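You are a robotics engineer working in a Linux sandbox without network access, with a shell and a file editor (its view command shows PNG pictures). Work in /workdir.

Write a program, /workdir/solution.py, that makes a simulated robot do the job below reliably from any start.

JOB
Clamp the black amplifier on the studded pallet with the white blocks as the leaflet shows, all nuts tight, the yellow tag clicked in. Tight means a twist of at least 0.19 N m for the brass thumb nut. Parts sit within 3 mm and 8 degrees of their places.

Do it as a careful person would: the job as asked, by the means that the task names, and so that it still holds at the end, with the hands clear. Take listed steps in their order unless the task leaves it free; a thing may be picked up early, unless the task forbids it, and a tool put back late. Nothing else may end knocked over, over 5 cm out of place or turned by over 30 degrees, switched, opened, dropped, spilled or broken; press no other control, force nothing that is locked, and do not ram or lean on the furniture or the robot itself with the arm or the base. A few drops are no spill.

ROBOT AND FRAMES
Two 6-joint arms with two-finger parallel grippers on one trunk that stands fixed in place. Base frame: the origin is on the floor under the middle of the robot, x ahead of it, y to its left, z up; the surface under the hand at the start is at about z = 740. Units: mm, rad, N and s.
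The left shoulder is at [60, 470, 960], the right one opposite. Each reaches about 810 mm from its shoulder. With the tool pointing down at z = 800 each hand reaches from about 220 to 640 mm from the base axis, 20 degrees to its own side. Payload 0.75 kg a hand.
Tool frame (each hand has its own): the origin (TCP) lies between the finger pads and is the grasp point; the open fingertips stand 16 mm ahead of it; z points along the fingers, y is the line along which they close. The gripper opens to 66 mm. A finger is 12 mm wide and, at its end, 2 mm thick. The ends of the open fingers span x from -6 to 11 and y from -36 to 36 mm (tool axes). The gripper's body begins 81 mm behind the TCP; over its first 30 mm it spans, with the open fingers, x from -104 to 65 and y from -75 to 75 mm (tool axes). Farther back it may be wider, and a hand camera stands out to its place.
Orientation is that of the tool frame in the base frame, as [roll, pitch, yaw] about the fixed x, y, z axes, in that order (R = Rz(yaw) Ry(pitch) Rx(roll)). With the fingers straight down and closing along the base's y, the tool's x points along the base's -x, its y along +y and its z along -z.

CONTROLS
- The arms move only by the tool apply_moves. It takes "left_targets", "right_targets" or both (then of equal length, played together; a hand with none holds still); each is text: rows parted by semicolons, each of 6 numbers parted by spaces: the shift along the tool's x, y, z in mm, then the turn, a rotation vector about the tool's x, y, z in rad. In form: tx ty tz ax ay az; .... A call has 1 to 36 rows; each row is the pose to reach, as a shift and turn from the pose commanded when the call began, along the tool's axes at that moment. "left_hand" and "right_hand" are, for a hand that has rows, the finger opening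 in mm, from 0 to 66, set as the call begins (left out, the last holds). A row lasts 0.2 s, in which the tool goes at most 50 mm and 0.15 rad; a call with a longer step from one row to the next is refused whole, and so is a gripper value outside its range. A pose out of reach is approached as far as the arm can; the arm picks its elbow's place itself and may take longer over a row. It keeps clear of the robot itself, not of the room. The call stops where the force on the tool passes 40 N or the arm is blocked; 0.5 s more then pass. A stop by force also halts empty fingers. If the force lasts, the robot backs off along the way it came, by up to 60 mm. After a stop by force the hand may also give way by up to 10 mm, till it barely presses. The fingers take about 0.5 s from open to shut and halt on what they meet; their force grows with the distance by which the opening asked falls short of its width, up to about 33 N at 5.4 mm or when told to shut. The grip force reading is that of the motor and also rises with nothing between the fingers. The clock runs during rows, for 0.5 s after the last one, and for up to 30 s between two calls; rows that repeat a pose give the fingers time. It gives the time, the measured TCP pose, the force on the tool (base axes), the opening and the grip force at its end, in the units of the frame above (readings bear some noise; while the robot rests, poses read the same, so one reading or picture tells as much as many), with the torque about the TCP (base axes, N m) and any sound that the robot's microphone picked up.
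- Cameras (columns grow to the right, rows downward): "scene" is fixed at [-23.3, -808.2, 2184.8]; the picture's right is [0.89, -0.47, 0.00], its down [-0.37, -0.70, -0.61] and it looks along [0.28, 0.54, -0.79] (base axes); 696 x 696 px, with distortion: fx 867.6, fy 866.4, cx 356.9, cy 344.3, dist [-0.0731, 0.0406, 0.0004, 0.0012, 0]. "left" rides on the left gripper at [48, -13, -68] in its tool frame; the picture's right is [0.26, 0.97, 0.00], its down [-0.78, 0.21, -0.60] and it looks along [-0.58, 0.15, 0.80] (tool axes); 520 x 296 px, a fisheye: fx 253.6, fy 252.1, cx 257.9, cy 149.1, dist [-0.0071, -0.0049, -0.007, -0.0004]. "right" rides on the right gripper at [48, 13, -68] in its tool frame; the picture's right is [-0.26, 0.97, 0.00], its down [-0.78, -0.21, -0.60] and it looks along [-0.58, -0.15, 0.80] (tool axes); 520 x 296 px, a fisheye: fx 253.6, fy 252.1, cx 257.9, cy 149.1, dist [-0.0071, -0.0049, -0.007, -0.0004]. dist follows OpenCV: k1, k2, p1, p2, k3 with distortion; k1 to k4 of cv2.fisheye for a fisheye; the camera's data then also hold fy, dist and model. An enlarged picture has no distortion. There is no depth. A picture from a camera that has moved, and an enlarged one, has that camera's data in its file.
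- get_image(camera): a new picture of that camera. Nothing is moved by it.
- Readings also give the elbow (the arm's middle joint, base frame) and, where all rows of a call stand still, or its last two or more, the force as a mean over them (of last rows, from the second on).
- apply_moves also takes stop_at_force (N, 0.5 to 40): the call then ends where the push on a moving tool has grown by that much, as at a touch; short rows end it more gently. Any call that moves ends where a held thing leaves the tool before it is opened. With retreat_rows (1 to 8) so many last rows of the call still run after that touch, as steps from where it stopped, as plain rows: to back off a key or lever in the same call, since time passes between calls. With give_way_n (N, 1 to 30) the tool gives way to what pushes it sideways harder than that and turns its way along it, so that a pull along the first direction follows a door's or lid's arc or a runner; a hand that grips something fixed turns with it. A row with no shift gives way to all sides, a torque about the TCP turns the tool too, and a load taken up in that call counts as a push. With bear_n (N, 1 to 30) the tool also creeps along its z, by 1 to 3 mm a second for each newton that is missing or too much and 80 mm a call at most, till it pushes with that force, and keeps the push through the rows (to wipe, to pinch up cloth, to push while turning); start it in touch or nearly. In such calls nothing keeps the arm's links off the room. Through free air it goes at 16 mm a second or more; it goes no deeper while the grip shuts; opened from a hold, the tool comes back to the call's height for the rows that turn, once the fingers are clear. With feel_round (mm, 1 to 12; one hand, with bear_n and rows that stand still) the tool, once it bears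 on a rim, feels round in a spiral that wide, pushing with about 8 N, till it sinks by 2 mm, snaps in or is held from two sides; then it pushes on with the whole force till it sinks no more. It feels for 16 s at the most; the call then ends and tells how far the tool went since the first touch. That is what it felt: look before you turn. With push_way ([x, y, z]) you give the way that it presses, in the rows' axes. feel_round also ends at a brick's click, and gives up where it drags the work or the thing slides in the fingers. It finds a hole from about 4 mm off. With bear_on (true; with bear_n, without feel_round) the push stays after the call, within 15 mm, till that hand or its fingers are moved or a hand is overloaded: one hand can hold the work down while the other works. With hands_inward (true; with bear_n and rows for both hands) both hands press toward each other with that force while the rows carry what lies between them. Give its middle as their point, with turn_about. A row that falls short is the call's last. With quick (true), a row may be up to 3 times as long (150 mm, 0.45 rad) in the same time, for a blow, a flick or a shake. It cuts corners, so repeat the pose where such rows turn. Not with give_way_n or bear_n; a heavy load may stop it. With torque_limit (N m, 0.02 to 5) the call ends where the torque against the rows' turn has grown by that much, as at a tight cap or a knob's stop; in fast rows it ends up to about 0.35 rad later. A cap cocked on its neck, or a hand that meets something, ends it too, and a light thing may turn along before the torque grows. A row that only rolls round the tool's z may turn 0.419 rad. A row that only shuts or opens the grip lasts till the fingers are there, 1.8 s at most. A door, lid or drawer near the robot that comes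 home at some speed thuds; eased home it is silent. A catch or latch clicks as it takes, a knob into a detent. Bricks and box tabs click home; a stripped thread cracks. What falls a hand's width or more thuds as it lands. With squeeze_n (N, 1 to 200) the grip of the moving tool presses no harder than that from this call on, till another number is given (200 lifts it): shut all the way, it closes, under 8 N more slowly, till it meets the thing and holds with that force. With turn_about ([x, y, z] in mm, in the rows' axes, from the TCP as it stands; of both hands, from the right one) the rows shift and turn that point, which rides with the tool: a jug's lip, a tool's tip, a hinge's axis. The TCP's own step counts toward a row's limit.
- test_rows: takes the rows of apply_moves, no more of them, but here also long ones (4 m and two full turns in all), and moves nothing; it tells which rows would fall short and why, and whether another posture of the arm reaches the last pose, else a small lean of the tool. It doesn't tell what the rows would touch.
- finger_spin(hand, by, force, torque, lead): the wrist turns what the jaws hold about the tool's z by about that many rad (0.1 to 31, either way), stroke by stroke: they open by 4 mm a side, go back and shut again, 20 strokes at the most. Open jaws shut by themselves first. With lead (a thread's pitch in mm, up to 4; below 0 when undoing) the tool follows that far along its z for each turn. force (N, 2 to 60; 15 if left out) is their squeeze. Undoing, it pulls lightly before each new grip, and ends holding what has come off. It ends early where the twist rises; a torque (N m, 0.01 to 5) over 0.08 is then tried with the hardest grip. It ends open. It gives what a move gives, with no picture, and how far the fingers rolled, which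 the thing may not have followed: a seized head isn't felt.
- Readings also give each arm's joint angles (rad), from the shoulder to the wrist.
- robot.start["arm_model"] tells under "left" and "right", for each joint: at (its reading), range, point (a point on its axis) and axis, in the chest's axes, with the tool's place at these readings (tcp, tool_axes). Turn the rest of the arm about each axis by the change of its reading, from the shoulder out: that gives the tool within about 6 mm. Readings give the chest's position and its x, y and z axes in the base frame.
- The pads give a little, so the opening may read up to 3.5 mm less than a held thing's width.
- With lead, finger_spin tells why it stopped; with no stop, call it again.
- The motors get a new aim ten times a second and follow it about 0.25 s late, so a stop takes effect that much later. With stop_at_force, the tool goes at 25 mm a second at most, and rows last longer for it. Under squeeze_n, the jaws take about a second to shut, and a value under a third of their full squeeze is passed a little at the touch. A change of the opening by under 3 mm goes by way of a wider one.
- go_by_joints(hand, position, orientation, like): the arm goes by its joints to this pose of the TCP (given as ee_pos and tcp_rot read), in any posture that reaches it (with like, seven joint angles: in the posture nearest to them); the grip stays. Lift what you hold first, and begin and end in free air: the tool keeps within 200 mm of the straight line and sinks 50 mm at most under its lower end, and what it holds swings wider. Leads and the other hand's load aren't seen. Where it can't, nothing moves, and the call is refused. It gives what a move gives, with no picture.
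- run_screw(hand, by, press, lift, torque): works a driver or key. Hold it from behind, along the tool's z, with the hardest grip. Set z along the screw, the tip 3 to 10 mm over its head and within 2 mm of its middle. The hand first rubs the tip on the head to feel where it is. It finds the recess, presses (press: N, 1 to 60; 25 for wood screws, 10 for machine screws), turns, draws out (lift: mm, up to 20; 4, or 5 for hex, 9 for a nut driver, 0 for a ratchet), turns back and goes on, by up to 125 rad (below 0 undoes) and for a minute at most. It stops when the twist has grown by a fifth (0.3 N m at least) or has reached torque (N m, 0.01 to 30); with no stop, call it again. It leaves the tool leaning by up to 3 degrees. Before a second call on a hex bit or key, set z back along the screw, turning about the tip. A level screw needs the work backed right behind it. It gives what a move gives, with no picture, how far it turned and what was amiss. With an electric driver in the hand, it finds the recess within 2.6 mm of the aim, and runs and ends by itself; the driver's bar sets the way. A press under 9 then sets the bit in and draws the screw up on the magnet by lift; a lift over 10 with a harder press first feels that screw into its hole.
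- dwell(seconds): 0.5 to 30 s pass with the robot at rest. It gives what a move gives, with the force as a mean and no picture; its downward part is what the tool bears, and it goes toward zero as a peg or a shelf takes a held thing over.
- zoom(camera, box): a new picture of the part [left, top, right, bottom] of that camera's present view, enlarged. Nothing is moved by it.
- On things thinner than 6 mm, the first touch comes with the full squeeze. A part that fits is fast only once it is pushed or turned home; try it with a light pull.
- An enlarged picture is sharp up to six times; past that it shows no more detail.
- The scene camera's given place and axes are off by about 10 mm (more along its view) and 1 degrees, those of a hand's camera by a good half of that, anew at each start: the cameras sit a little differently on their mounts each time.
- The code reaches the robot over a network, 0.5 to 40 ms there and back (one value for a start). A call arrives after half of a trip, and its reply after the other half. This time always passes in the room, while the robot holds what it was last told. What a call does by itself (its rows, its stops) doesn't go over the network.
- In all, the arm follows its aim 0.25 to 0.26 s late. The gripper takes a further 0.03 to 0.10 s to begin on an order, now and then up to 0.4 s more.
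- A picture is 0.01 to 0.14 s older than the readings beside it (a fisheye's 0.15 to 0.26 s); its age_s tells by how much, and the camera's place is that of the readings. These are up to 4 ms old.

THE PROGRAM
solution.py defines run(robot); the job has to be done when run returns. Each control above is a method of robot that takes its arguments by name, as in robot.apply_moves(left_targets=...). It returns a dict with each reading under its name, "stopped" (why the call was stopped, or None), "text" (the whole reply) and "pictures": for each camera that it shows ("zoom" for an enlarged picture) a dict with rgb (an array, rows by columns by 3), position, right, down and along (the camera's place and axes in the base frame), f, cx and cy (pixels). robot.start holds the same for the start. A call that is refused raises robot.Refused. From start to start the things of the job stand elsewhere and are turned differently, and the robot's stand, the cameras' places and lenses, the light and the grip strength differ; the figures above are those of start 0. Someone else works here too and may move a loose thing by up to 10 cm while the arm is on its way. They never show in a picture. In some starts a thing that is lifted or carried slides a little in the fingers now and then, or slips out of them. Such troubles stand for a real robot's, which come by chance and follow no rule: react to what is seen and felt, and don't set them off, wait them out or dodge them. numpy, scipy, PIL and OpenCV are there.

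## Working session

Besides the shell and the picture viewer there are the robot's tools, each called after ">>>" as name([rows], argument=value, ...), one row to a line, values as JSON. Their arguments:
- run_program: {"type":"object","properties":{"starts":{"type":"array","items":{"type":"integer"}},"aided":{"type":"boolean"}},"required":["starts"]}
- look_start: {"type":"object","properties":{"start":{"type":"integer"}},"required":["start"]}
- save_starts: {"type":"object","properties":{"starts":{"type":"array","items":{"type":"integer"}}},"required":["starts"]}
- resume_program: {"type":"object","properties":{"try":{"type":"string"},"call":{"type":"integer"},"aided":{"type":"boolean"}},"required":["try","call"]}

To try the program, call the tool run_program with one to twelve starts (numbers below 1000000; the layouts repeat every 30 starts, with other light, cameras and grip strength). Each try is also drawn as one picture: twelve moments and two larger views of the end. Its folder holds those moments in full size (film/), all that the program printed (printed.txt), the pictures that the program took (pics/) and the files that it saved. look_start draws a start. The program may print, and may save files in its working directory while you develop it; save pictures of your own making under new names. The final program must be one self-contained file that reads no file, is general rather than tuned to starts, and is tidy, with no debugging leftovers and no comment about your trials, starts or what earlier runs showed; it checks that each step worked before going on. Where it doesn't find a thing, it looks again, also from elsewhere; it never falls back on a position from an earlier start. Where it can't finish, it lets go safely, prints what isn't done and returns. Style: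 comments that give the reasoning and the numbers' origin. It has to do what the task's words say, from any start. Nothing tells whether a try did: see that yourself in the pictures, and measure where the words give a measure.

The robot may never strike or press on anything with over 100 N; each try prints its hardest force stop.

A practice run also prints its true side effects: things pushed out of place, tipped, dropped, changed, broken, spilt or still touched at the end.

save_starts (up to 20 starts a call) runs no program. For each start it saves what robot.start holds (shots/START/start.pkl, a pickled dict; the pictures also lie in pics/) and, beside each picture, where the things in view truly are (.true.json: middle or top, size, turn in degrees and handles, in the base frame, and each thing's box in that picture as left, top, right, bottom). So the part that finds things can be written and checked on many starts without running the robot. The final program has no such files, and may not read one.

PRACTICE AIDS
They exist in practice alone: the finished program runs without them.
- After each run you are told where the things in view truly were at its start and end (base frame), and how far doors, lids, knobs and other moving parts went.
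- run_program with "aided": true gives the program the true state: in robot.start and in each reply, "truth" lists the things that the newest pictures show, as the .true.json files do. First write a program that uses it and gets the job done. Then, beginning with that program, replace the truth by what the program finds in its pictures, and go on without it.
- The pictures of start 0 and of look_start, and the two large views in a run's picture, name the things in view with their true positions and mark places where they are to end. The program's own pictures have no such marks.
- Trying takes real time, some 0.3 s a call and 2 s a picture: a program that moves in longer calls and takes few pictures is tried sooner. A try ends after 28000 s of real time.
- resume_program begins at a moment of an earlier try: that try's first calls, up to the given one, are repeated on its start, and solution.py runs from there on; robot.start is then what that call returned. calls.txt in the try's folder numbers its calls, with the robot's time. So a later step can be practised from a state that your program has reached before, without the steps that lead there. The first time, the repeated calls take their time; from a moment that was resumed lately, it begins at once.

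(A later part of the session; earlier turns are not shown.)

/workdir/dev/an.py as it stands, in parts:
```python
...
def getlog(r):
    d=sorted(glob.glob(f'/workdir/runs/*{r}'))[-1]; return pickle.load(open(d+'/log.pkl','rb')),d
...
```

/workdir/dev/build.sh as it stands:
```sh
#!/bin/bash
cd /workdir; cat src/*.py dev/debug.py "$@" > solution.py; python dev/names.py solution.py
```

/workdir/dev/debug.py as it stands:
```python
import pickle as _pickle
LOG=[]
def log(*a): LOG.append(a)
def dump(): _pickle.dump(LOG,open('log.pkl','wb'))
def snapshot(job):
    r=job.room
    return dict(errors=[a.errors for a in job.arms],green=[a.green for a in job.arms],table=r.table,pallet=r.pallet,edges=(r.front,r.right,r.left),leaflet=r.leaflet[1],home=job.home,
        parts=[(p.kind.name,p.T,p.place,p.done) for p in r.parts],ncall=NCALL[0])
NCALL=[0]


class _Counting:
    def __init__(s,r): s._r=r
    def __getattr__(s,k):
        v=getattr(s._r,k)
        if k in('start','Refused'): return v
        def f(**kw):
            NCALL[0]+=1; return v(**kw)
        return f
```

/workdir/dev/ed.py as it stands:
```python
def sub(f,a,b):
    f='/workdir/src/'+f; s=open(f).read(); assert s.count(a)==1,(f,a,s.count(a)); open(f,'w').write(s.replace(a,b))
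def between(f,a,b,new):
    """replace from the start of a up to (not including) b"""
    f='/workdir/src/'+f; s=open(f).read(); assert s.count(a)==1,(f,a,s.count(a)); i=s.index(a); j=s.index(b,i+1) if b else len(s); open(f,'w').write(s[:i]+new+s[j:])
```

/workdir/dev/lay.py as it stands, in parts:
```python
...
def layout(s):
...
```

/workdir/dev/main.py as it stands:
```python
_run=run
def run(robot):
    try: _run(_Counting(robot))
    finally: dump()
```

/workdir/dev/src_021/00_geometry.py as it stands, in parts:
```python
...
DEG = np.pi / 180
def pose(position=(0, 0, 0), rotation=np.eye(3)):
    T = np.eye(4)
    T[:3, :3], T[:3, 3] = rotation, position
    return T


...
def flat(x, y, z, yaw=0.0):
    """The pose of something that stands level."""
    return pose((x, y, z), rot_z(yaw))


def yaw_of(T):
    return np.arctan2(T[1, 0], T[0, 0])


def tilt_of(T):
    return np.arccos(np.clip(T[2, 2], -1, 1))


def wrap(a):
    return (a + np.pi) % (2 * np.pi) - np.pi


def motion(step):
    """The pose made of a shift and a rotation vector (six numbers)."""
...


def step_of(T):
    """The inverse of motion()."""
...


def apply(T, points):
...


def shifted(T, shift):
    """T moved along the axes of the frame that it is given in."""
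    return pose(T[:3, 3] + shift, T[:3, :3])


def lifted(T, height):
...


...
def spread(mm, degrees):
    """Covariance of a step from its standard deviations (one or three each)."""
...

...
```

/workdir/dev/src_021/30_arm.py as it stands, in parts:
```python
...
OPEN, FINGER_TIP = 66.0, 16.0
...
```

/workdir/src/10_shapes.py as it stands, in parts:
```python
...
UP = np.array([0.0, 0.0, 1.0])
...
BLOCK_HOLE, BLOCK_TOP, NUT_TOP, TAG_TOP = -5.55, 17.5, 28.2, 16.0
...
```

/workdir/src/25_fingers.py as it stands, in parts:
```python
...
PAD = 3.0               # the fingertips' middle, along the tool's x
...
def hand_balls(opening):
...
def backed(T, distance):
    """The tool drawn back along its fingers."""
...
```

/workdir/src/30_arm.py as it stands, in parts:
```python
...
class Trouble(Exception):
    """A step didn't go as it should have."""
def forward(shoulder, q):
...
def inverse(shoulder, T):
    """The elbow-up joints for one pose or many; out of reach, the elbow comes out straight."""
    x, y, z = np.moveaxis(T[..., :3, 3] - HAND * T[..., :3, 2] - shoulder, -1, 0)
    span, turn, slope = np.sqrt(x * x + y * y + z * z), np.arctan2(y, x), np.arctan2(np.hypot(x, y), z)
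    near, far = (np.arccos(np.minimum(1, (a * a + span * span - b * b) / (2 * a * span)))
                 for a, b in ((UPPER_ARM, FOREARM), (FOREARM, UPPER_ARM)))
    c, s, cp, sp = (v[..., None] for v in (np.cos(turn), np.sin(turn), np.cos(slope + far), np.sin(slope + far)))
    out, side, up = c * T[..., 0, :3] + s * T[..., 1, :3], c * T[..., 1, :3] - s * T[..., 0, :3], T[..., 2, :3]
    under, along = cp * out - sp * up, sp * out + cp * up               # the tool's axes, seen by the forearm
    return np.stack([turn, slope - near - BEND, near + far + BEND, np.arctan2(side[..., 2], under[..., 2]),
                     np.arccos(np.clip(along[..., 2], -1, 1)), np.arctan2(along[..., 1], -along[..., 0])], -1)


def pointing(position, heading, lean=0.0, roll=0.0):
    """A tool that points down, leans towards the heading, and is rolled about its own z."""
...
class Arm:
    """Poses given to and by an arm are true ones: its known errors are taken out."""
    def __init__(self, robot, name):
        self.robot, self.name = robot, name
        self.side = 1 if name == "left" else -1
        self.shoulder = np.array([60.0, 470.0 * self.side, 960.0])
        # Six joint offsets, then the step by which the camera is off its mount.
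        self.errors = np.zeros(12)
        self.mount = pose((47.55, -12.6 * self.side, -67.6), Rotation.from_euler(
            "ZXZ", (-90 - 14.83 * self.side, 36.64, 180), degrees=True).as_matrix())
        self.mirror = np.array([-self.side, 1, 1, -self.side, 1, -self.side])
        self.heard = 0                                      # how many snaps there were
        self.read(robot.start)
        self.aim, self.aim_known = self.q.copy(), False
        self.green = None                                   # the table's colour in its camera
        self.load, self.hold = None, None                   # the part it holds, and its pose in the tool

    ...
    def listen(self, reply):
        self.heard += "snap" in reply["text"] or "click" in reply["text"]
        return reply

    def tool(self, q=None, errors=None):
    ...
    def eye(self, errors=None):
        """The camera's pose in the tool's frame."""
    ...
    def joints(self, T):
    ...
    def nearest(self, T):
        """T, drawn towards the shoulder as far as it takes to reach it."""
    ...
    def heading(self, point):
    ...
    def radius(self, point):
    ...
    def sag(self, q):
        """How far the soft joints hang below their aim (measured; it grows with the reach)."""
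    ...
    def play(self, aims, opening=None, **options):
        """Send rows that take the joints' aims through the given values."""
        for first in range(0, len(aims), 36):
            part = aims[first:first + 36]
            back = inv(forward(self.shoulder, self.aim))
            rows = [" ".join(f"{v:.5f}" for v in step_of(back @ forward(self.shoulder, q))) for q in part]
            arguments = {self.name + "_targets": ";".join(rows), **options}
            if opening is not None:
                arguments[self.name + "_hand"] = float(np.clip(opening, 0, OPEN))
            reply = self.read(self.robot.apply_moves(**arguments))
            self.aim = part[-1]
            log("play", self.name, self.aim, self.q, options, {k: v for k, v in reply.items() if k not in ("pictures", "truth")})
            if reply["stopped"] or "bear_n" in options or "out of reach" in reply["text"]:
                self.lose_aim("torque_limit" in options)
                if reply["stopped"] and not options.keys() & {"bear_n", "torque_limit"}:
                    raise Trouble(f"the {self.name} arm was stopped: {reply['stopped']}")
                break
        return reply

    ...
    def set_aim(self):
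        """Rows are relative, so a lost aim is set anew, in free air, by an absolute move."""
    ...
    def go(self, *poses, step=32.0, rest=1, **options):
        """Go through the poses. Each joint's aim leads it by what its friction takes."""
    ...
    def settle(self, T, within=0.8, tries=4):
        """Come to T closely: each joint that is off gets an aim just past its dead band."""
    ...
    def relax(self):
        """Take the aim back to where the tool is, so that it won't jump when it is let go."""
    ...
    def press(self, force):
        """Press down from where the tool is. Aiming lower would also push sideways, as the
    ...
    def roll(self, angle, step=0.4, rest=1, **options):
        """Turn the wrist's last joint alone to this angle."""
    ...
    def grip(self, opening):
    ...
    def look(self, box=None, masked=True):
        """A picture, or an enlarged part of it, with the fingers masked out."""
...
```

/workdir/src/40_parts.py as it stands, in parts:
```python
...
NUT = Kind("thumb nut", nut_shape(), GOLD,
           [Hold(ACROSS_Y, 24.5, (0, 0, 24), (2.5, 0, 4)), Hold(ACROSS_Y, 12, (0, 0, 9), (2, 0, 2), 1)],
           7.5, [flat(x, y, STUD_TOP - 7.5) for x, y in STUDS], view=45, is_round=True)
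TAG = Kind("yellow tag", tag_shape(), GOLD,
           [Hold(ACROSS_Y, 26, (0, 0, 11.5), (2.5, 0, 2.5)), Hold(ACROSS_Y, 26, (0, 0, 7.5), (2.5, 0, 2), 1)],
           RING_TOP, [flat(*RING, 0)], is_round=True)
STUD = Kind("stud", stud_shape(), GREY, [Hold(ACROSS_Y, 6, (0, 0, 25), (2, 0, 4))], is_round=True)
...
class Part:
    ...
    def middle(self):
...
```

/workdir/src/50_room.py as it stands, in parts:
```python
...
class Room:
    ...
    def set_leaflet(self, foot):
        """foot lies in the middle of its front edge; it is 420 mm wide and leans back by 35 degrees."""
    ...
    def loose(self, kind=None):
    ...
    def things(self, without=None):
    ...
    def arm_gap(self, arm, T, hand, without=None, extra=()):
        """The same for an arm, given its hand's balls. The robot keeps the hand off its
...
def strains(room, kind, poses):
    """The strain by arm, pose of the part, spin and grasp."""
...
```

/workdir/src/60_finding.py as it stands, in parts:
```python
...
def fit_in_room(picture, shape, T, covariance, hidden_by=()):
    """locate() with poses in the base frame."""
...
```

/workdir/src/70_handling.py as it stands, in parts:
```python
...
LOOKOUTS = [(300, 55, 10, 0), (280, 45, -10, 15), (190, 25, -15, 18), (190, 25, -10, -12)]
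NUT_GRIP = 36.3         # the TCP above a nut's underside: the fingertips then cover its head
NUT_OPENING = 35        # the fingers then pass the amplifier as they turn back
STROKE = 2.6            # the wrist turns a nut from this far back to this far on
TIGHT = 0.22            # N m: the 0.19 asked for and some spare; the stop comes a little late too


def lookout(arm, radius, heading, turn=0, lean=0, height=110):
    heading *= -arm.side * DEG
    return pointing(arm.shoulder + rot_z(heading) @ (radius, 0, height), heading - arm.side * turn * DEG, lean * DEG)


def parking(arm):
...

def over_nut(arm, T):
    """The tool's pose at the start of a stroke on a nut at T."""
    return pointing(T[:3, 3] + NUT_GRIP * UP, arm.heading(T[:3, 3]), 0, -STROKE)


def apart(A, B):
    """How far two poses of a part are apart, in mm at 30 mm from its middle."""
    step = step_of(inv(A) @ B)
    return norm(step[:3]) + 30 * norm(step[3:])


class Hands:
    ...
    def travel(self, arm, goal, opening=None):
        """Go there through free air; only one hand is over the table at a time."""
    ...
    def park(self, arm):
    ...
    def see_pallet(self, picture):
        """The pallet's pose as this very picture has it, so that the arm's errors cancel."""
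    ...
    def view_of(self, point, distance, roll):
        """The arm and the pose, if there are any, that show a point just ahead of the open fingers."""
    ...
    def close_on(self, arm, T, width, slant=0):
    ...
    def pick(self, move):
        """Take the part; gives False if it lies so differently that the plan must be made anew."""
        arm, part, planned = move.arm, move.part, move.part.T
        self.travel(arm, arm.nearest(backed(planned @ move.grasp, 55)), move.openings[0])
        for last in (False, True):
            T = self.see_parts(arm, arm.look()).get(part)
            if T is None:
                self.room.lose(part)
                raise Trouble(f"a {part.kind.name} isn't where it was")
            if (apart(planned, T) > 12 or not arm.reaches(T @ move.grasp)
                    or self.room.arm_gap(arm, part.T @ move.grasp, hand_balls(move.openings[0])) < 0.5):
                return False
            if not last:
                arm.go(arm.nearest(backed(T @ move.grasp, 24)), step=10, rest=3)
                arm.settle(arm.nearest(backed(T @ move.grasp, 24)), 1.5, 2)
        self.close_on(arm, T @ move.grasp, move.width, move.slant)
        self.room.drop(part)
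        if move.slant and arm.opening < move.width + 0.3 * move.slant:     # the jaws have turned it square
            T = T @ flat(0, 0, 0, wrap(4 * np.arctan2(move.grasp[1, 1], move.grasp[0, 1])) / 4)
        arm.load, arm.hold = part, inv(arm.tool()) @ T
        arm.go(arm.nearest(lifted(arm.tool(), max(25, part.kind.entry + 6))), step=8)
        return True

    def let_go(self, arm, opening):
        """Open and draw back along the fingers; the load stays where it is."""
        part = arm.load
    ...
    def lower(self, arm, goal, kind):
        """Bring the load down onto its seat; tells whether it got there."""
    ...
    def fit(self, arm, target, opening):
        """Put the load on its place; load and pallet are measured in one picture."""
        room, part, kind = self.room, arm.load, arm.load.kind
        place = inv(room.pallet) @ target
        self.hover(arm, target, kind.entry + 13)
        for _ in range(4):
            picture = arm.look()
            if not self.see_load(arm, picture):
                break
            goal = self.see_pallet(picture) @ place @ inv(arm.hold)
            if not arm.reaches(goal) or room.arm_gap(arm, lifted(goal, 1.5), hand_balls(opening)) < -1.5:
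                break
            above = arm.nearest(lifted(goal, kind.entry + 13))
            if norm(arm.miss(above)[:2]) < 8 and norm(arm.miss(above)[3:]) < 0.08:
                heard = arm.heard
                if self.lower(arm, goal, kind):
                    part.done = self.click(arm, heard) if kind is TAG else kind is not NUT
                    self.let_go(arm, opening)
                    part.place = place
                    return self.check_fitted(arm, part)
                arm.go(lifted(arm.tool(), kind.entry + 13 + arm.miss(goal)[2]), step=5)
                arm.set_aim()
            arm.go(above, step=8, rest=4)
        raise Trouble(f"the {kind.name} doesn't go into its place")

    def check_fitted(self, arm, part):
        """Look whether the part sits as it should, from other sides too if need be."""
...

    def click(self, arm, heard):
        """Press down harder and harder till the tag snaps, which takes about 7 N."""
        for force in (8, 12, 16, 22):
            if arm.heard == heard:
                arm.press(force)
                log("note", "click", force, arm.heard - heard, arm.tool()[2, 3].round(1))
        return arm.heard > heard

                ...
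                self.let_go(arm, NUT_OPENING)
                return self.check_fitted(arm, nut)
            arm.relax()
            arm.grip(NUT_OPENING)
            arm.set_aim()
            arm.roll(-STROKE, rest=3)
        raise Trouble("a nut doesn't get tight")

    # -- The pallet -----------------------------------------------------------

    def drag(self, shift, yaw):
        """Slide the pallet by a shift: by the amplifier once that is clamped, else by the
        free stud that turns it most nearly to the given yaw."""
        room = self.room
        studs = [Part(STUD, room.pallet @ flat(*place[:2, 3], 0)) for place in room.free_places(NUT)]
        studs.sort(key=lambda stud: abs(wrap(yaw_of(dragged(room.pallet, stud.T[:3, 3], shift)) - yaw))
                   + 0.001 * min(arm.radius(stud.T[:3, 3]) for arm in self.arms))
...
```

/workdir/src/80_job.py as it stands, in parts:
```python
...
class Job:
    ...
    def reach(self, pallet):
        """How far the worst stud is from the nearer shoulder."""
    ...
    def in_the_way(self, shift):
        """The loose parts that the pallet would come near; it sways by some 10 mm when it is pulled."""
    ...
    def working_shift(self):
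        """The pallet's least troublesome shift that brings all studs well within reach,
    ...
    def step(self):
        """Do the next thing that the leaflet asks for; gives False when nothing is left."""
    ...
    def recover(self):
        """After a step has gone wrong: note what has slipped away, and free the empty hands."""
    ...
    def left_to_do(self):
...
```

```bash
cd /workdir; cat > /tmp/e.py <<'EOF'
from ed import *
# ---- hearing
sub('30_arm.py','''        self.heard = 0                                      # how many snaps there were
''','''        self.heard = False                                  # a snap, since a part was last taken
''')
sub('30_arm.py','''self.heard += "snap" in''','''self.heard |= "snap" in''')
sub('70_handling.py','''        arm.go(arm.nearest(lifted(arm.tool(), max(25, part.kind.entry + 6))), step=8)
        return True
''','''        arm.go(arm.nearest(lifted(arm.tool(), max(25, part.kind.entry + 6))), step=8)
        for each in self.arms:
            each.heard = False
        return True
''')
sub('70_handling.py','''                heard = arm.heard
                if self.lower(arm, goal, kind):
                    part.done = self.click(arm, heard) if kind is TAG else kind is not NUT
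                    self.let_go(arm, opening)
''','''                if self.lower(arm, goal, kind) or kind is TAG and self.snapped():
                    # Pressed harder while it is held, a tag may jam and take the pallet along.
                    part.done = self.click(arm, [7]) if kind is TAG else kind is not NUT
                    self.let_go(arm, opening)
''')
between('70_handling.py','    def click(self, arm, heard):','    # -- The pallet ---','''    def snapped(self):
        return any(arm.heard for arm in self.arms)

    def click(self, arm, forces):
        """Press down harder and harder till the tag snaps, which takes 5 to 7 N."""
        for force in forces:
            if not self.snapped():
                arm.press(force)
                log("note", "click", force, arm.heard, arm.tool()[2, 3].round(1))
        return self.snapped()

    def push_in(self, tag):
        """Press a tag that lies in its ring with the shut fingers; if it stays silent, it is fitted anew."""
        for arm, above in self.view_of(tag.middle(), 75, 0) * (not self.snapped()):
            self.travel(arm, above, OPEN)
            top = apply(self.see_pallet(arm.look()) @ tag.place, TAG_TOP * UP)
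            T = pose(top, above[:3, :3]) @ pose((-PAD, 0, -FINGER_TIP))
            arm.go(backed(T, 20), opening=0, step=10)
            arm.go(lifted(T, 6), step=4)
            arm.settle(lifted(T, 6))
            arm.go(T, step=2)
            self.click(arm, [6, 10, 15, 20])
            self.let_go(arm, 0)
            self.check_fitted(arm, tag)
        tag.done = self.snapped()
        if not tag.done:
            tag.place = None
            raise Trouble("the tag doesn't click in")

    def grip_nut(self, arm, nut, roll, height, ahead=0):
        """Take hold of a nut on its stud, with the TCP so high over its underside and so far behind its axis."""
        arm.set_aim()
        arm.roll(roll, rest=3)
        picture = arm.look()
        T = self.see_pallet(picture) @ nut.place
        fit = fit_in_room(picture, NUT.shape, T, spread((0.7, 0.7, 0.7), 0.3), self.room.things(nut))
        log("note", "nut", round(fit.share, 2), (inv(T) @ fit.T)[:3, 3].round(1).tolist())
        T = over_nut(arm, fit.T if fit.good else T, roll, height) @ pose((-ahead, 0, 0))
        self.close_on(arm, T, NUT_WIDTH - 1, 1)

    def run_down(self, arm, nut):
        """One long stroke of the wrist on a nut that still turns freely."""
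        self.grip_nut(arm, nut, -STROKE, NUT_GRIP)
        # Fingers that slip round a seated nut work their way off it, so the stroke ends by torque.
        speed = 0.4 if nut.place[2, 3] > BLOCK_TOP + 1.6 else 0.25
        stopped = arm.roll(STROKE, speed, torque_limit=0.08)["stopped"]
        sunk = (arm.q[5] + STROKE) / (2 * np.pi)            # the thread's pitch is 1 mm
        nut.place = lifted(nut.place, -min(sunk, nut.place[2, 3] - BLOCK_TOP))
        nut.seated = bool(stopped) or nut.place[2, 3] < BLOCK_TOP + 0.1
        log("stroke", nut.place[2, 3], nut.seated, arm.twist, arm.q[5], arm.opening, arm.reply["stopped"])
        arm.relax()
        arm.grip(NUT_OPENING)

    def wrench(self, arm, nut):
        """One short stroke on a seated nut, in steps of 4 degrees (0.04 N m); gives the greatest twist.

        The fingertips may slip at 0.22 N m, so the nut is taken deep in the jaws, where they
        hold twice that. They then have room only while they close along the amplifier's side.
        """
        along = wrap(2 * (arm.heading(nut.T[:3, 3]) - yaw_of(self.room.pallet)) + np.pi) / 2
        self.grip_nut(arm, nut, along - 0.4, NUT_GRIP - 14.5, 2)
        twist = 0
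        while twist < FIRM and arm.aim[5] < along + 0.42:
            arm.roll(arm.aim[5] + 0.07, rest=0)
            twist = max(twist, arm.twist)
            log("wrench", arm.twist, arm.aim[5] - arm.q[5], arm.q[5])
        log("stroke", nut.place[2, 3], nut.seated, arm.twist, arm.q[5], arm.opening, None)
        arm.relax()
        arm.grip(NUT_OPENING)
        arm.go(lifted(arm.tool(), 20), step=8, rest=3)
        return twist

    def tighten(self, nut):
        arm = min(self.arms, key=lambda arm: arm.radius(nut.middle()))
        self.travel(arm, over_nut(arm, nut.T, -STROKE, NUT_GRIP + 25), NUT_OPENING)
        twists = []
        for _ in range(16):                                 # 7 turns take 9 strokes
            if not nut.seated:
                self.run_down(arm, nut)
                continue
            twists.append(self.wrench(arm, nut))
            nut.seated = twists[-1] > FRICTION + 0.1
            nut.done = twists[-1] >= FIRM or sum(twist > TIGHT for twist in twists) > 1
            if nut.done:
                return arm.go(arm.nearest(lifted(arm.tool(), 25)), step=15)
        raise Trouble("a nut doesn't get tight")

''')
between('70_handling.py','NUT_GRIP = 36.3','def lookout','''NUT_GRIP = 36.3         # the TCP above a nut's underside: the fingertips then cover its head
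NUT_WIDTH = 24.5
NUT_OPENING = 35        # the fingers then pass the amplifier as they turn back
STROKE = 2.6            # the wrist turns a nut from this far back to this far on
# The twist that is read holds the wrist's friction and some noise. A nut is tightened to FIRM;
# should the fingers slip before that, it is enough to pass the 0.19 N m asked for in two strokes.
FRICTION = 0.07
TIGHT, FIRM = 0.19 + FRICTION + 0.04, 0.19 + FRICTION + 0.12


''')
between('70_handling.py','def over_nut(arm, T):','def apart','''def over_nut(arm, T, roll, height):
    return pointing(T[:3, 3] + height * UP, arm.heading(T[:3, 3]), 0, roll)


''')
EOF
cd dev; PYTHONPATH=. python /tmp/e.py; cd ..; dev/build.sh dev/main.py; cd dev; python - <<'EOF'
from an import *
import re,collections
c=collections.Counter()
for r in ['023_start72','023_start60','021_start32','021_start34','025_start34']:
    L,d=getlog(r)
    for l in L:
        if l[0]=='play':
            for x in l[5]['text'].split('\n'):
                if 'snap' in x or 'click' in x or 'heard' in x: c[x[:150]]+=1
print(c)
L,d=getlog('023_start72')
print([l for l in L if l[0]=='play'][40][5])
EOF
cat lib.py scn.py | head -70
```

```text
Counter({'heard: snap': 1})
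{'stopped': None, 'text': "clock: 182.6\nleft_ee_pos: [239.5, 222.4, 1066.6]\nleft_tcp_rot: [3.106, 0.007, 2.025]\nleft_wrist_force: [-2.0, 2.3, -2.3]\nleft_mean force: [-1.49, 2.5, -2.09]\nleft_ft_torque: [-0.07, 0.03, 0.05]\nleft_gripper_width: 65.9\nleft_grasp_force: 0.2\nleft_joint angles: [0.967, -0.185, 0.0, 1.754, -0.035, 1.56, -0.152]\nleft_elbow: [62.3, 465.4, 1262.9]\nright_ee_pos: [232.3, -407.1, 1010.1]\nright_tcp_rot: [3.135, 0.03, -2.836]\nright_wrist_force: [1.8, 0.8, 0.2]\nright_mean force: [1.95, 1.56, 1.15]\nright_ft_torque: [0.01, 0.03, -0.03]\nright_gripper_width: 65.8\nright_grasp_force: 0.1\nright_joint angles: [0.344, -0.602, 0.0, 2.278, 0.005, 1.438, 0.038]\nright_elbow: [-54.2, -511.6, 1242.1]\nleft joints allow a turn about the tool's z of: [2.793, -3.142]\nchest position: [-0.0, 0.1, 959.9]\nchest axes: [[1.0, 0.0, 0.0], [0.0, 1.0, 0.0], [0.0, 0.0, 1.0]]", 'clock': 182.6, 'left_ee_pos': [239.5, 222.4, 1066.6], 'left_tcp_rot': [3.106, 0.007, 2.025], 'left_wrist_force': [-2.0, 2.3, -2.3], 'left_mean force': [-1.49, 2.5, -2.09], 'left_ft_torque': [-0.07, 0.03, 0.05], 'left_gripper_width': 65.9, 'left_grasp_force': 0.2, 'left_joint angles': [0.967, -0.185, 0.0, 1.754, -0.035, 1.56, -0.152], 'left_elbow': [62.3, 465.4, 1262.9], 'right_ee_pos': [232.3, -407.1, 1010.1], 'right_tcp_rot': [3.135, 0.03, -2.836], 'right_wrist_force': [1.8, 0.8, 0.2], 'right_mean force': [1.95, 1.56, 1.15], 'right_ft_torque': [0.01, 0.03, -0.03], 'right_gripper_width': 65.8, 'right_grasp_force': 0.1, 'right_joint angles': [0.344, -0.602, 0.0, 2.278, 0.005, 1.438, 0.038], 'right_elbow': [-54.2, -511.6, 1242.1], "left joints allow a turn about the tool's z of": [2.793, -3.142], 'chest position': [-0.0, 0.1, 959.9], 'chest axes': [[1.0, 0.0, 0.0], [0.0, 1.0, 0.0], [0.0, 0.0,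 1.0]]}
import os,glob,pickle,json,sys,time
os.environ['OMP_NUM_THREADS']='1'; os.environ['OPENBLAS_NUM_THREADS']='1'
from debug import log
for _f in sorted(glob.glob('/workdir/src/*.py')): exec(compile(open(_f).read(),_f,'exec'))
np.set_printoptions(suppress=True,linewidth=200,precision=2)
def draw(pic,items,scale=2):
    im=cv2.resize(pic.rgb[:,:,::-1],None,fx=scale,fy=scale,interpolation=cv2.INTER_CUBIC)
    for it in items:
        shape,T=it[:2]; scr=it[2] if len(it)>2 else ()
        px,n,_,ch,sg=edge_pixels(pic,shape,T,scr)
        for p,c,s in zip(px,ch,sg): cv2.circle(im,tuple(np.int32(((p+.5)*scale-.5)*16)),16,[(0,0,255),(255,0,255)][c] if s else (0,200,0),-1,cv2.LINE_AA,4)
    return im
def grid(ims,n,f='/workdir/dev/a.png'):
    h=max(i.shape[0] for i in ims); w=max(i.shape[1] for i in ims)
    ims=[np.pad(i,((0,h-i.shape[0]),(0,w-i.shape[1]),(0,0))) for i in ims]
    while len(ims)%n: ims.append(np.zeros_like(ims[0]))
    cv2.imwrite(f,np.vstack([np.hstack(ims[i:i+n]) for i in range(0,len(ims),n)]))
def last(k=-1): return sorted(glob.glob('/workdir/runs/*'))[k]
def scatter(x,y,c=None,xl=None,yl=None,title='',size=(400,300),dy=5):
    x,y=np.asarray(x,float),np.asarray(y,float); W,H=size; im=np.full((H,W,3),255,np.uint8)
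    xl=xl or (x.min(),x.max()+1e-9); yl=yl or (y.min(),y.max()+1e-9)
    X=lambda v:int(10+(v-xl[0])/(xl[1]-xl[0])*(W-20)); Y=lambda v:int(H-10-(v-yl[0])/(yl[1]-yl[0])*(H-20))
    for v in np.arange(np.ceil(yl[0]/dy)*dy,yl[1],dy):
        cv2.line(im,(0,Y(v)),(W,Y(v)),(90,90,90) if abs(v)<1e-9 else (220,220,220),1); cv2.putText(im,f'{v:g}',(0,Y(v)),0,.35,(0,0,0))
    cols=np.random.default_rng(3).integers(0,220,(64,3))
    for i in range(len(x)): cv2.circle(im,(X(x[i]),Y(y[i])),2,cols[int(c[i])%64 if c is not None else 0].tolist(),-1)
    cv2.putText(im,f'{title} x {xl[0]:.2f}..{xl[1]:.2f}',(30,12),0,.45,(0,0,0)); return im
from lib import *
from scipy.optimize import least_squares
def load(s):
    d=pickle.load(open(f'/workdir/shots/{s}/start.pkl','rb'))
    tr={}
    for k in ('scene','left','right'):
        j=json.load(open(f'/workdir/shots/{s}/pics/000_{k}.true.json')); tr[k]=j['things'] if isinstance(j,dict) else j
    return d,tr
def true_scene(s):
    d,tr=load(s); p=Picture(d['pictures']['scene'])
    ts=[t for t in tr['scene'] if max(t['size'])<80 and 'box' in t]
    X=np.array([t['centre'] for t in ts]); U=np.array([[(t['box'][0]+t['box'][2])/2,(t['box'][1]+t['box'][3])/2] for t in ts])
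    f=lambda x:np.r_[(p.project(apply(inv(p.pose@motion(x)),X))-U).ravel(),x[:3]/10,x[3:]/DEG]
    p.pose=p.pose@motion(least_squares(f,np.zeros(6),loss='cauchy').x); return p,tr
def ortho(p,z,x0=100,x1=1000,y0=-700,y1=700,res=2):
    X,Y=np.meshgrid(np.arange(x1,x0,-res),np.arange(y1,y0,-res),indexing='ij')
    px=p.project(apply(inv(p.pose),np.dstack([X,Y,0*X+z])))
    return cv2.remap(p.rgb[:,:,::-1],px.astype(np.float32),None,cv2.INTER_LINEAR)
if __name__=='__main__':
    ims=[]
    for s in range(30):
        p,tr=true_scene(s); im=ortho(p,740,res=4.5)
        for y in (-500,-400,0,500): cv2.line(im,(int((700-y)/4.5),0),(int((700-y)/4.5),200),(0,0,255))
        for x in (200,400,700): cv2.line(im,(0,int((1000-x)/4.5)),(320,int((1000-x)/4.5)),(0,255,255))
        cv2.putText(im,str(s),(3,15),0,.6,(255,0,255),2); ims.append(im)
        print(s,p.pose[:3,3].round(),[(t['name'][:7],t['centre'],t['yaw']) for t in tr['scene'] if not any(k in t['name'] for k in('pallet','rest','ampl','block','nut','tag'))][:3])
    grid(ims,5)
```

```bash
cd /workdir; cat > /tmp/e.py <<'EOF'
from ed import *
sub('70_handling.py','''        while twist < FIRM and arm.aim[5] < along + 0.42:
            arm.roll(arm.aim[5] + 0.07, rest=0)
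            twist = max(twist, arm.twist)
            log("wrench", arm.twist, arm.aim[5] - arm.q[5], arm.q[5])
''','''        for _ in range(12):
            arm.roll(arm.aim[5] + 0.07, rest=0)
            twist = max(twist, arm.twist)
            log("wrench", arm.twist, arm.aim[5] - arm.q[5], arm.q[5])
            if twist >= FIRM:
                break
''')
EOF
cd dev; PYTHONPATH=. python /tmp/e.py
cat > mock.py <<'EOF'
# the real Hands and Job code on a kinematic robot with perfect sight
from lay import *
import debug,traceback
FEET={10:(709,-9,1),11:(727,78,3),12:(652,-3,-1),13:(700,-99,0),16:(703,105,-6),22:(712,-69,6),9:(697,39,1),14:(709,-180,-5)}
G=globals()
class Robot:
    class Refused(Exception): pass
    def __init__(s,room,seed):
        s.room=room; s.clock=0; s.cmd={}; s.open={'left':66,'right':66}; s.width=0; s.turn=0; s.notes=[]; s.snap=False; s.worst=99; s.calls=0
        s.arm={a.name:a for a in room.arms}; rng=np.random.default_rng(seed)
        for a in room.arms:
            a.robot=s; a.errors[:6]=rng.normal(0,1.5*DEG,6); a.q=a.joints(parking(a)); a.aim=a.q-a.sag(a.q); s.cmd[a.name]=a.aim.copy(); a.opening=66
    def reply(s,stopped=None,text='',twist=0):
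        r=dict(stopped=stopped,text=text,clock=s.clock)
        for n,a in s.arm.items():
            q=s.cmd[n]+a.sag(s.cmd[n])
            r[n+'_joint angles']=np.insert(q*a.mirror,2,0); r[n+'_gripper_width']=s.open[n]; r[n+'_ft_torque']=[0,0,twist]
        return r
    def go_by_joints(s,hand,position,orientation,like):
        s.cmd[hand]=np.delete(like,2)*s.arm[hand].mirror; s.clock+=2; return s.reply()
    def apply_moves(s,**k):
        n='left' if 'left_targets' in k else 'right'; a=s.arm[n]; s.calls+=1
        rows=np.array([[float(v) for v in r.split()] for r in k[n+'_targets'].split(';')]); assert 1<=len(rows)<=36
        T0=forward(a.shoulder,s.cmd[n]); prev=np.eye(4); text=''; stopped=None; twist=0
        if n+'_hand' in k: s.open[n]=max(k[n+'_hand'],s.width) if k[n+'_hand']<1 else k[n+'_hand']
        for r in rows:
            M=motion(r); st=step_of(inv(prev)@M); prev=M
            only=norm(st[:5])<0.02
            if norm(st[:3])>50 or norm(st[3:])>(0.419 if only else 0.15): raise s.Refused(f'step {st}')
            q=inverse(a.shoulder,T0@M); before=s.cmd[n]
            if norm(forward(a.shoulder,q)-T0@M)>0.5: text='out of reach'; s.notes.append('OUT')
            if abs(q-before).max()>0.6: s.notes.append(f'JUMP{abs(q-before).argmax()}')
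            s.cmd[n]=q; s.clock+=0.2
            if only and s.open[n]<25 and a.load is None and s.width>20:
                s.turn+=q[5]-before[5]; twist=0.09+0.63*max(0,s.turn-6.9*2*np.pi)
                if 'torque_limit' in k and twist>0.17: stopped='torque'; s.turn=6.9*2*np.pi+0.05; break
            if s.free:
                hand=hand_balls(round(s.open[n])); T=a.tool(q+a.sag(q))
                g=s.room.arm_gap(a,T,hand)
                if g<-2.5: s.notes.append(f'gap{g:.0f}')
        s.clock+=0.6
        if s.snap: text='heard: snap'; s.snap=False
        return s.reply(stopped,text,twist)
    free=False
class F: pass
def fit_fake(picture,shape,T,*a):
    f=F(); f.T=T; f.good=f.sure=True; f.share=1; return f
import lib
lib.fit_in_room=fit_fake
def look(s,*a,**k): s.robot.clock+=1; return None
Arm.look=look
Hands.see_load=lambda s,arm,p:True
Hands.see_pallet=lambda s,p:s.room.pallet
Hands.see_parts=lambda s,arm,p:{x:x.T for x in s.room.loose()}
def search(s): raise SystemExit
Hands.search=search
_close=Hands.close_on
def close_on(s,arm,T,width,slant=0):
    arm.robot.width=width-0.5+0.6*slant; _close(s,arm,T,width,slant)
Hands.close_on=close_on
_tight=Hands.tighten
def tighten(s,nut):
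    s.arms[0].robot.turn=0; _tight(s,nut); s.arms[0].robot.notes.append('T')
Hands.tighten=tighten
_press=Arm.press
def press(s,force):
    s.robot.snap=s.load is None; return s.play([s.aim]*3)
Arm.press=press
_move=Hands.move
def move(s,arm,goal,opening):
    arm.robot.free=True
    try: _move(s,arm,goal,opening)
    finally: arm.robot.free=False
Hands.move=move
_pick=Hands.pick
def pick(s,m):
    s.arms[0].robot.notes.append(f"{'~' if m.slant else ''}{m.part.kind.name.split()[-1][0]}{m.arm.name[0].upper()}{180-tilt_of(m.part.T@m.grasp)/DEG:.0f}/{180-tilt_of(m.target@m.grasp)/DEG:.0f}{'' if m.is_last else '>'}"); return _pick(s,m)
Hands.pick=pick
_drag=Hands.drag
def drag(s,shift,yaw):
    _drag(s,shift,yaw); s.arms[0].robot.notes.append(f"D{shift[:2].round().astype(int).tolist()}{wrap(yaw_of(s.room.pallet)-yaw)/DEG:.0f}")
Hands.drag=drag
def job(s):
    room=layout(s)
    if s in FEET: room.set_leaflet(flat(*FEET[s][:2],740,FEET[s][2]*DEG))
    if room.leaflet is None:
        x=max(p.T[0,3] for p in room.parts if abs(p.T[1,3]-room.right-390)<230)+60; room.set_leaflet(flat(x,room.right+390,740))
    J=Job.__new__(Job); J.room=room; J.arms=room.arms; J.hands=Hands(room); J.home=room.pallet; J.failed=[]; J.move=None
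    return J,Robot(room,s)
def go(J,R):
    tr=0
    for n in range(60):
        debug.LOG.clear(); J.move=None
        try:
            if not J.step(): break
        except (Trouble,R.Refused) as t:
            R.notes.append(f"!!{t}"); tr+=1
            if tr>3: break
            J.recover()
        except SystemExit: R.notes.append('MISSING'); break
    for a in J.arms: J.hands.park(a)
if __name__=='__main__':
  for s in [int(a) for a in sys.argv[1:]] or range(30):
    J,R=job(s); t0=time.time()
    try: go(J,R)
    except Exception: traceback.print_exc()
    print(s,f'{time.time()-t0:.0f}s clock {R.clock:.0f}',' '.join(k for k,_ in itertools.groupby(R.notes)),J.left_to_do(),flush=True)
EOF
timeout 500 python mock.py 0 10
```

```text
0 20s clock 1523 rL0/0 aL8/8 bR15/15 bR0/0> bL0/0 bR0/0> bL0/0 bR22/22> bR0/0> bL8/8 nR8/8 T nR22/22 T nR30/30 T nL30/30 T tL8/8 []
10 3s clock 0 !!the pallet can't be got hold of ['fitting a blue rest', 'fitting a blue rest', 'fitting a amplifier', 'fitting a white block', 'fitting a white block', 'fitting a white block', 'fitting a white block', 'fitting a thumb nut', 'fitting a thumb nut', 'fitting a thumb nut', 'fitting a thumb nut', 'fitting a yellow tag']
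```

```bash
cd /workdir/dev; cat > /tmp/d.py <<'EOF'
from mock import *
for s in (10,11,13,6):
    J,R=job(s); room=J.room
    sh=J.working_shift(); print(s,room.pallet[:3,3],yaw_of(room.pallet)/DEG,sh,J.reach(room.pallet),len(J.in_the_way(sh)))
    sh=sh/np.ceil(norm(sh)/50)
    for place in NUT.places:
        T=room.pallet@flat(*place[:2,3],0)
        c=strains(room,STUD,np.array([T,shifted(T,1.3*sh)]))
        print(T[:2,3],np.isfinite(c).sum((2,3)).tolist(),np.isfinite(c.sum(1)).sum())
print(len(STUD.grasps),STUD.points[:,2].min())
EOF
PYTHONPATH=. timeout 200 python /tmp/d.py
```

```text
Traceback (most recent call last):
  File "/tmp/d.py", line 1, in <module>
    from mock import *
  File "/workdir/dev/mock.py", line 2, in <module>
    from lay import *
  File "/workdir/dev/lay.py", line 1, in <module>
    from scn import *
  File "/workdir/dev/scn.py", line 1, in <module>
    from lib import *
  File "/workdir/dev/lib.py", line 4, in <module>
    for _f in sorted(glob.glob('/workdir/src/*.py')): exec(compile(open(_f).read(),_f,'exec'))
                                                      ~~~~^^^^^^^^^^^^^^^^^^^^^^^^^^^^^^^^^^^^
  File "/workdir/src/00_geometry.py", line 5, in <module>
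    import cv2
ModuleNotFoundError: No module named 'cv2'
```

```bash
cd /workdir/dev; PYTHONPATH=.:$PYTHONPATH timeout 200 python /tmp/d.py
```

```text
10 [413.51  53.98 752.  ] -86.0 [-25.  30.   0.] 609.1608264882408 0
[465.62  15.52] [[0, 0], [0, 0]] 0
[367.26   8.65] [[0, 0], [0, 0]] 0
[459.76  99.32] [[0, 0], [0, 0]] 0
[361.4   92.44] [[0, 0], [0, 0]] 0
11 [498.12  -4.   752.  ] -91.0 [-115.    0.    0.] 652.4283310678273 0
[546.68 -46.86] [[0, 0], [0, 0]] 0
[448.1  -45.13] [[0, 0], [0, 0]] 0
[548.15  37.13] [[0, 0], [0, 0]] 0
[449.56  38.85] [[0, 0], [0, 0]] 0
13 [510.15 -15.95 752.  ] 83.0 [-125.   30.    0.] 675.9865283221725 2
[466.33  31.75] [[0, 0], [0, 0]] 0
[564.2   19.73] [[0, 0], [0, 0]] 0
[456.1  -51.63] [[0, 0], [0, 0]] 0
[553.96 -63.64] [[0, 0], [0, 0]] 0
6 [436.88  63.   752.  ] -89.0 [-50.  20.   0.] 618.9271116162807 0
[486.9   21.87] [[0, 0], [0, 0]] 0
[388.32  20.14] [[0, 0], [0, 0]] 0
[485.44 105.85] [[0, 0], [0, 0]] 0
[386.85 104.13] [[0, 0], [0, 0]] 0
96 32.0
```

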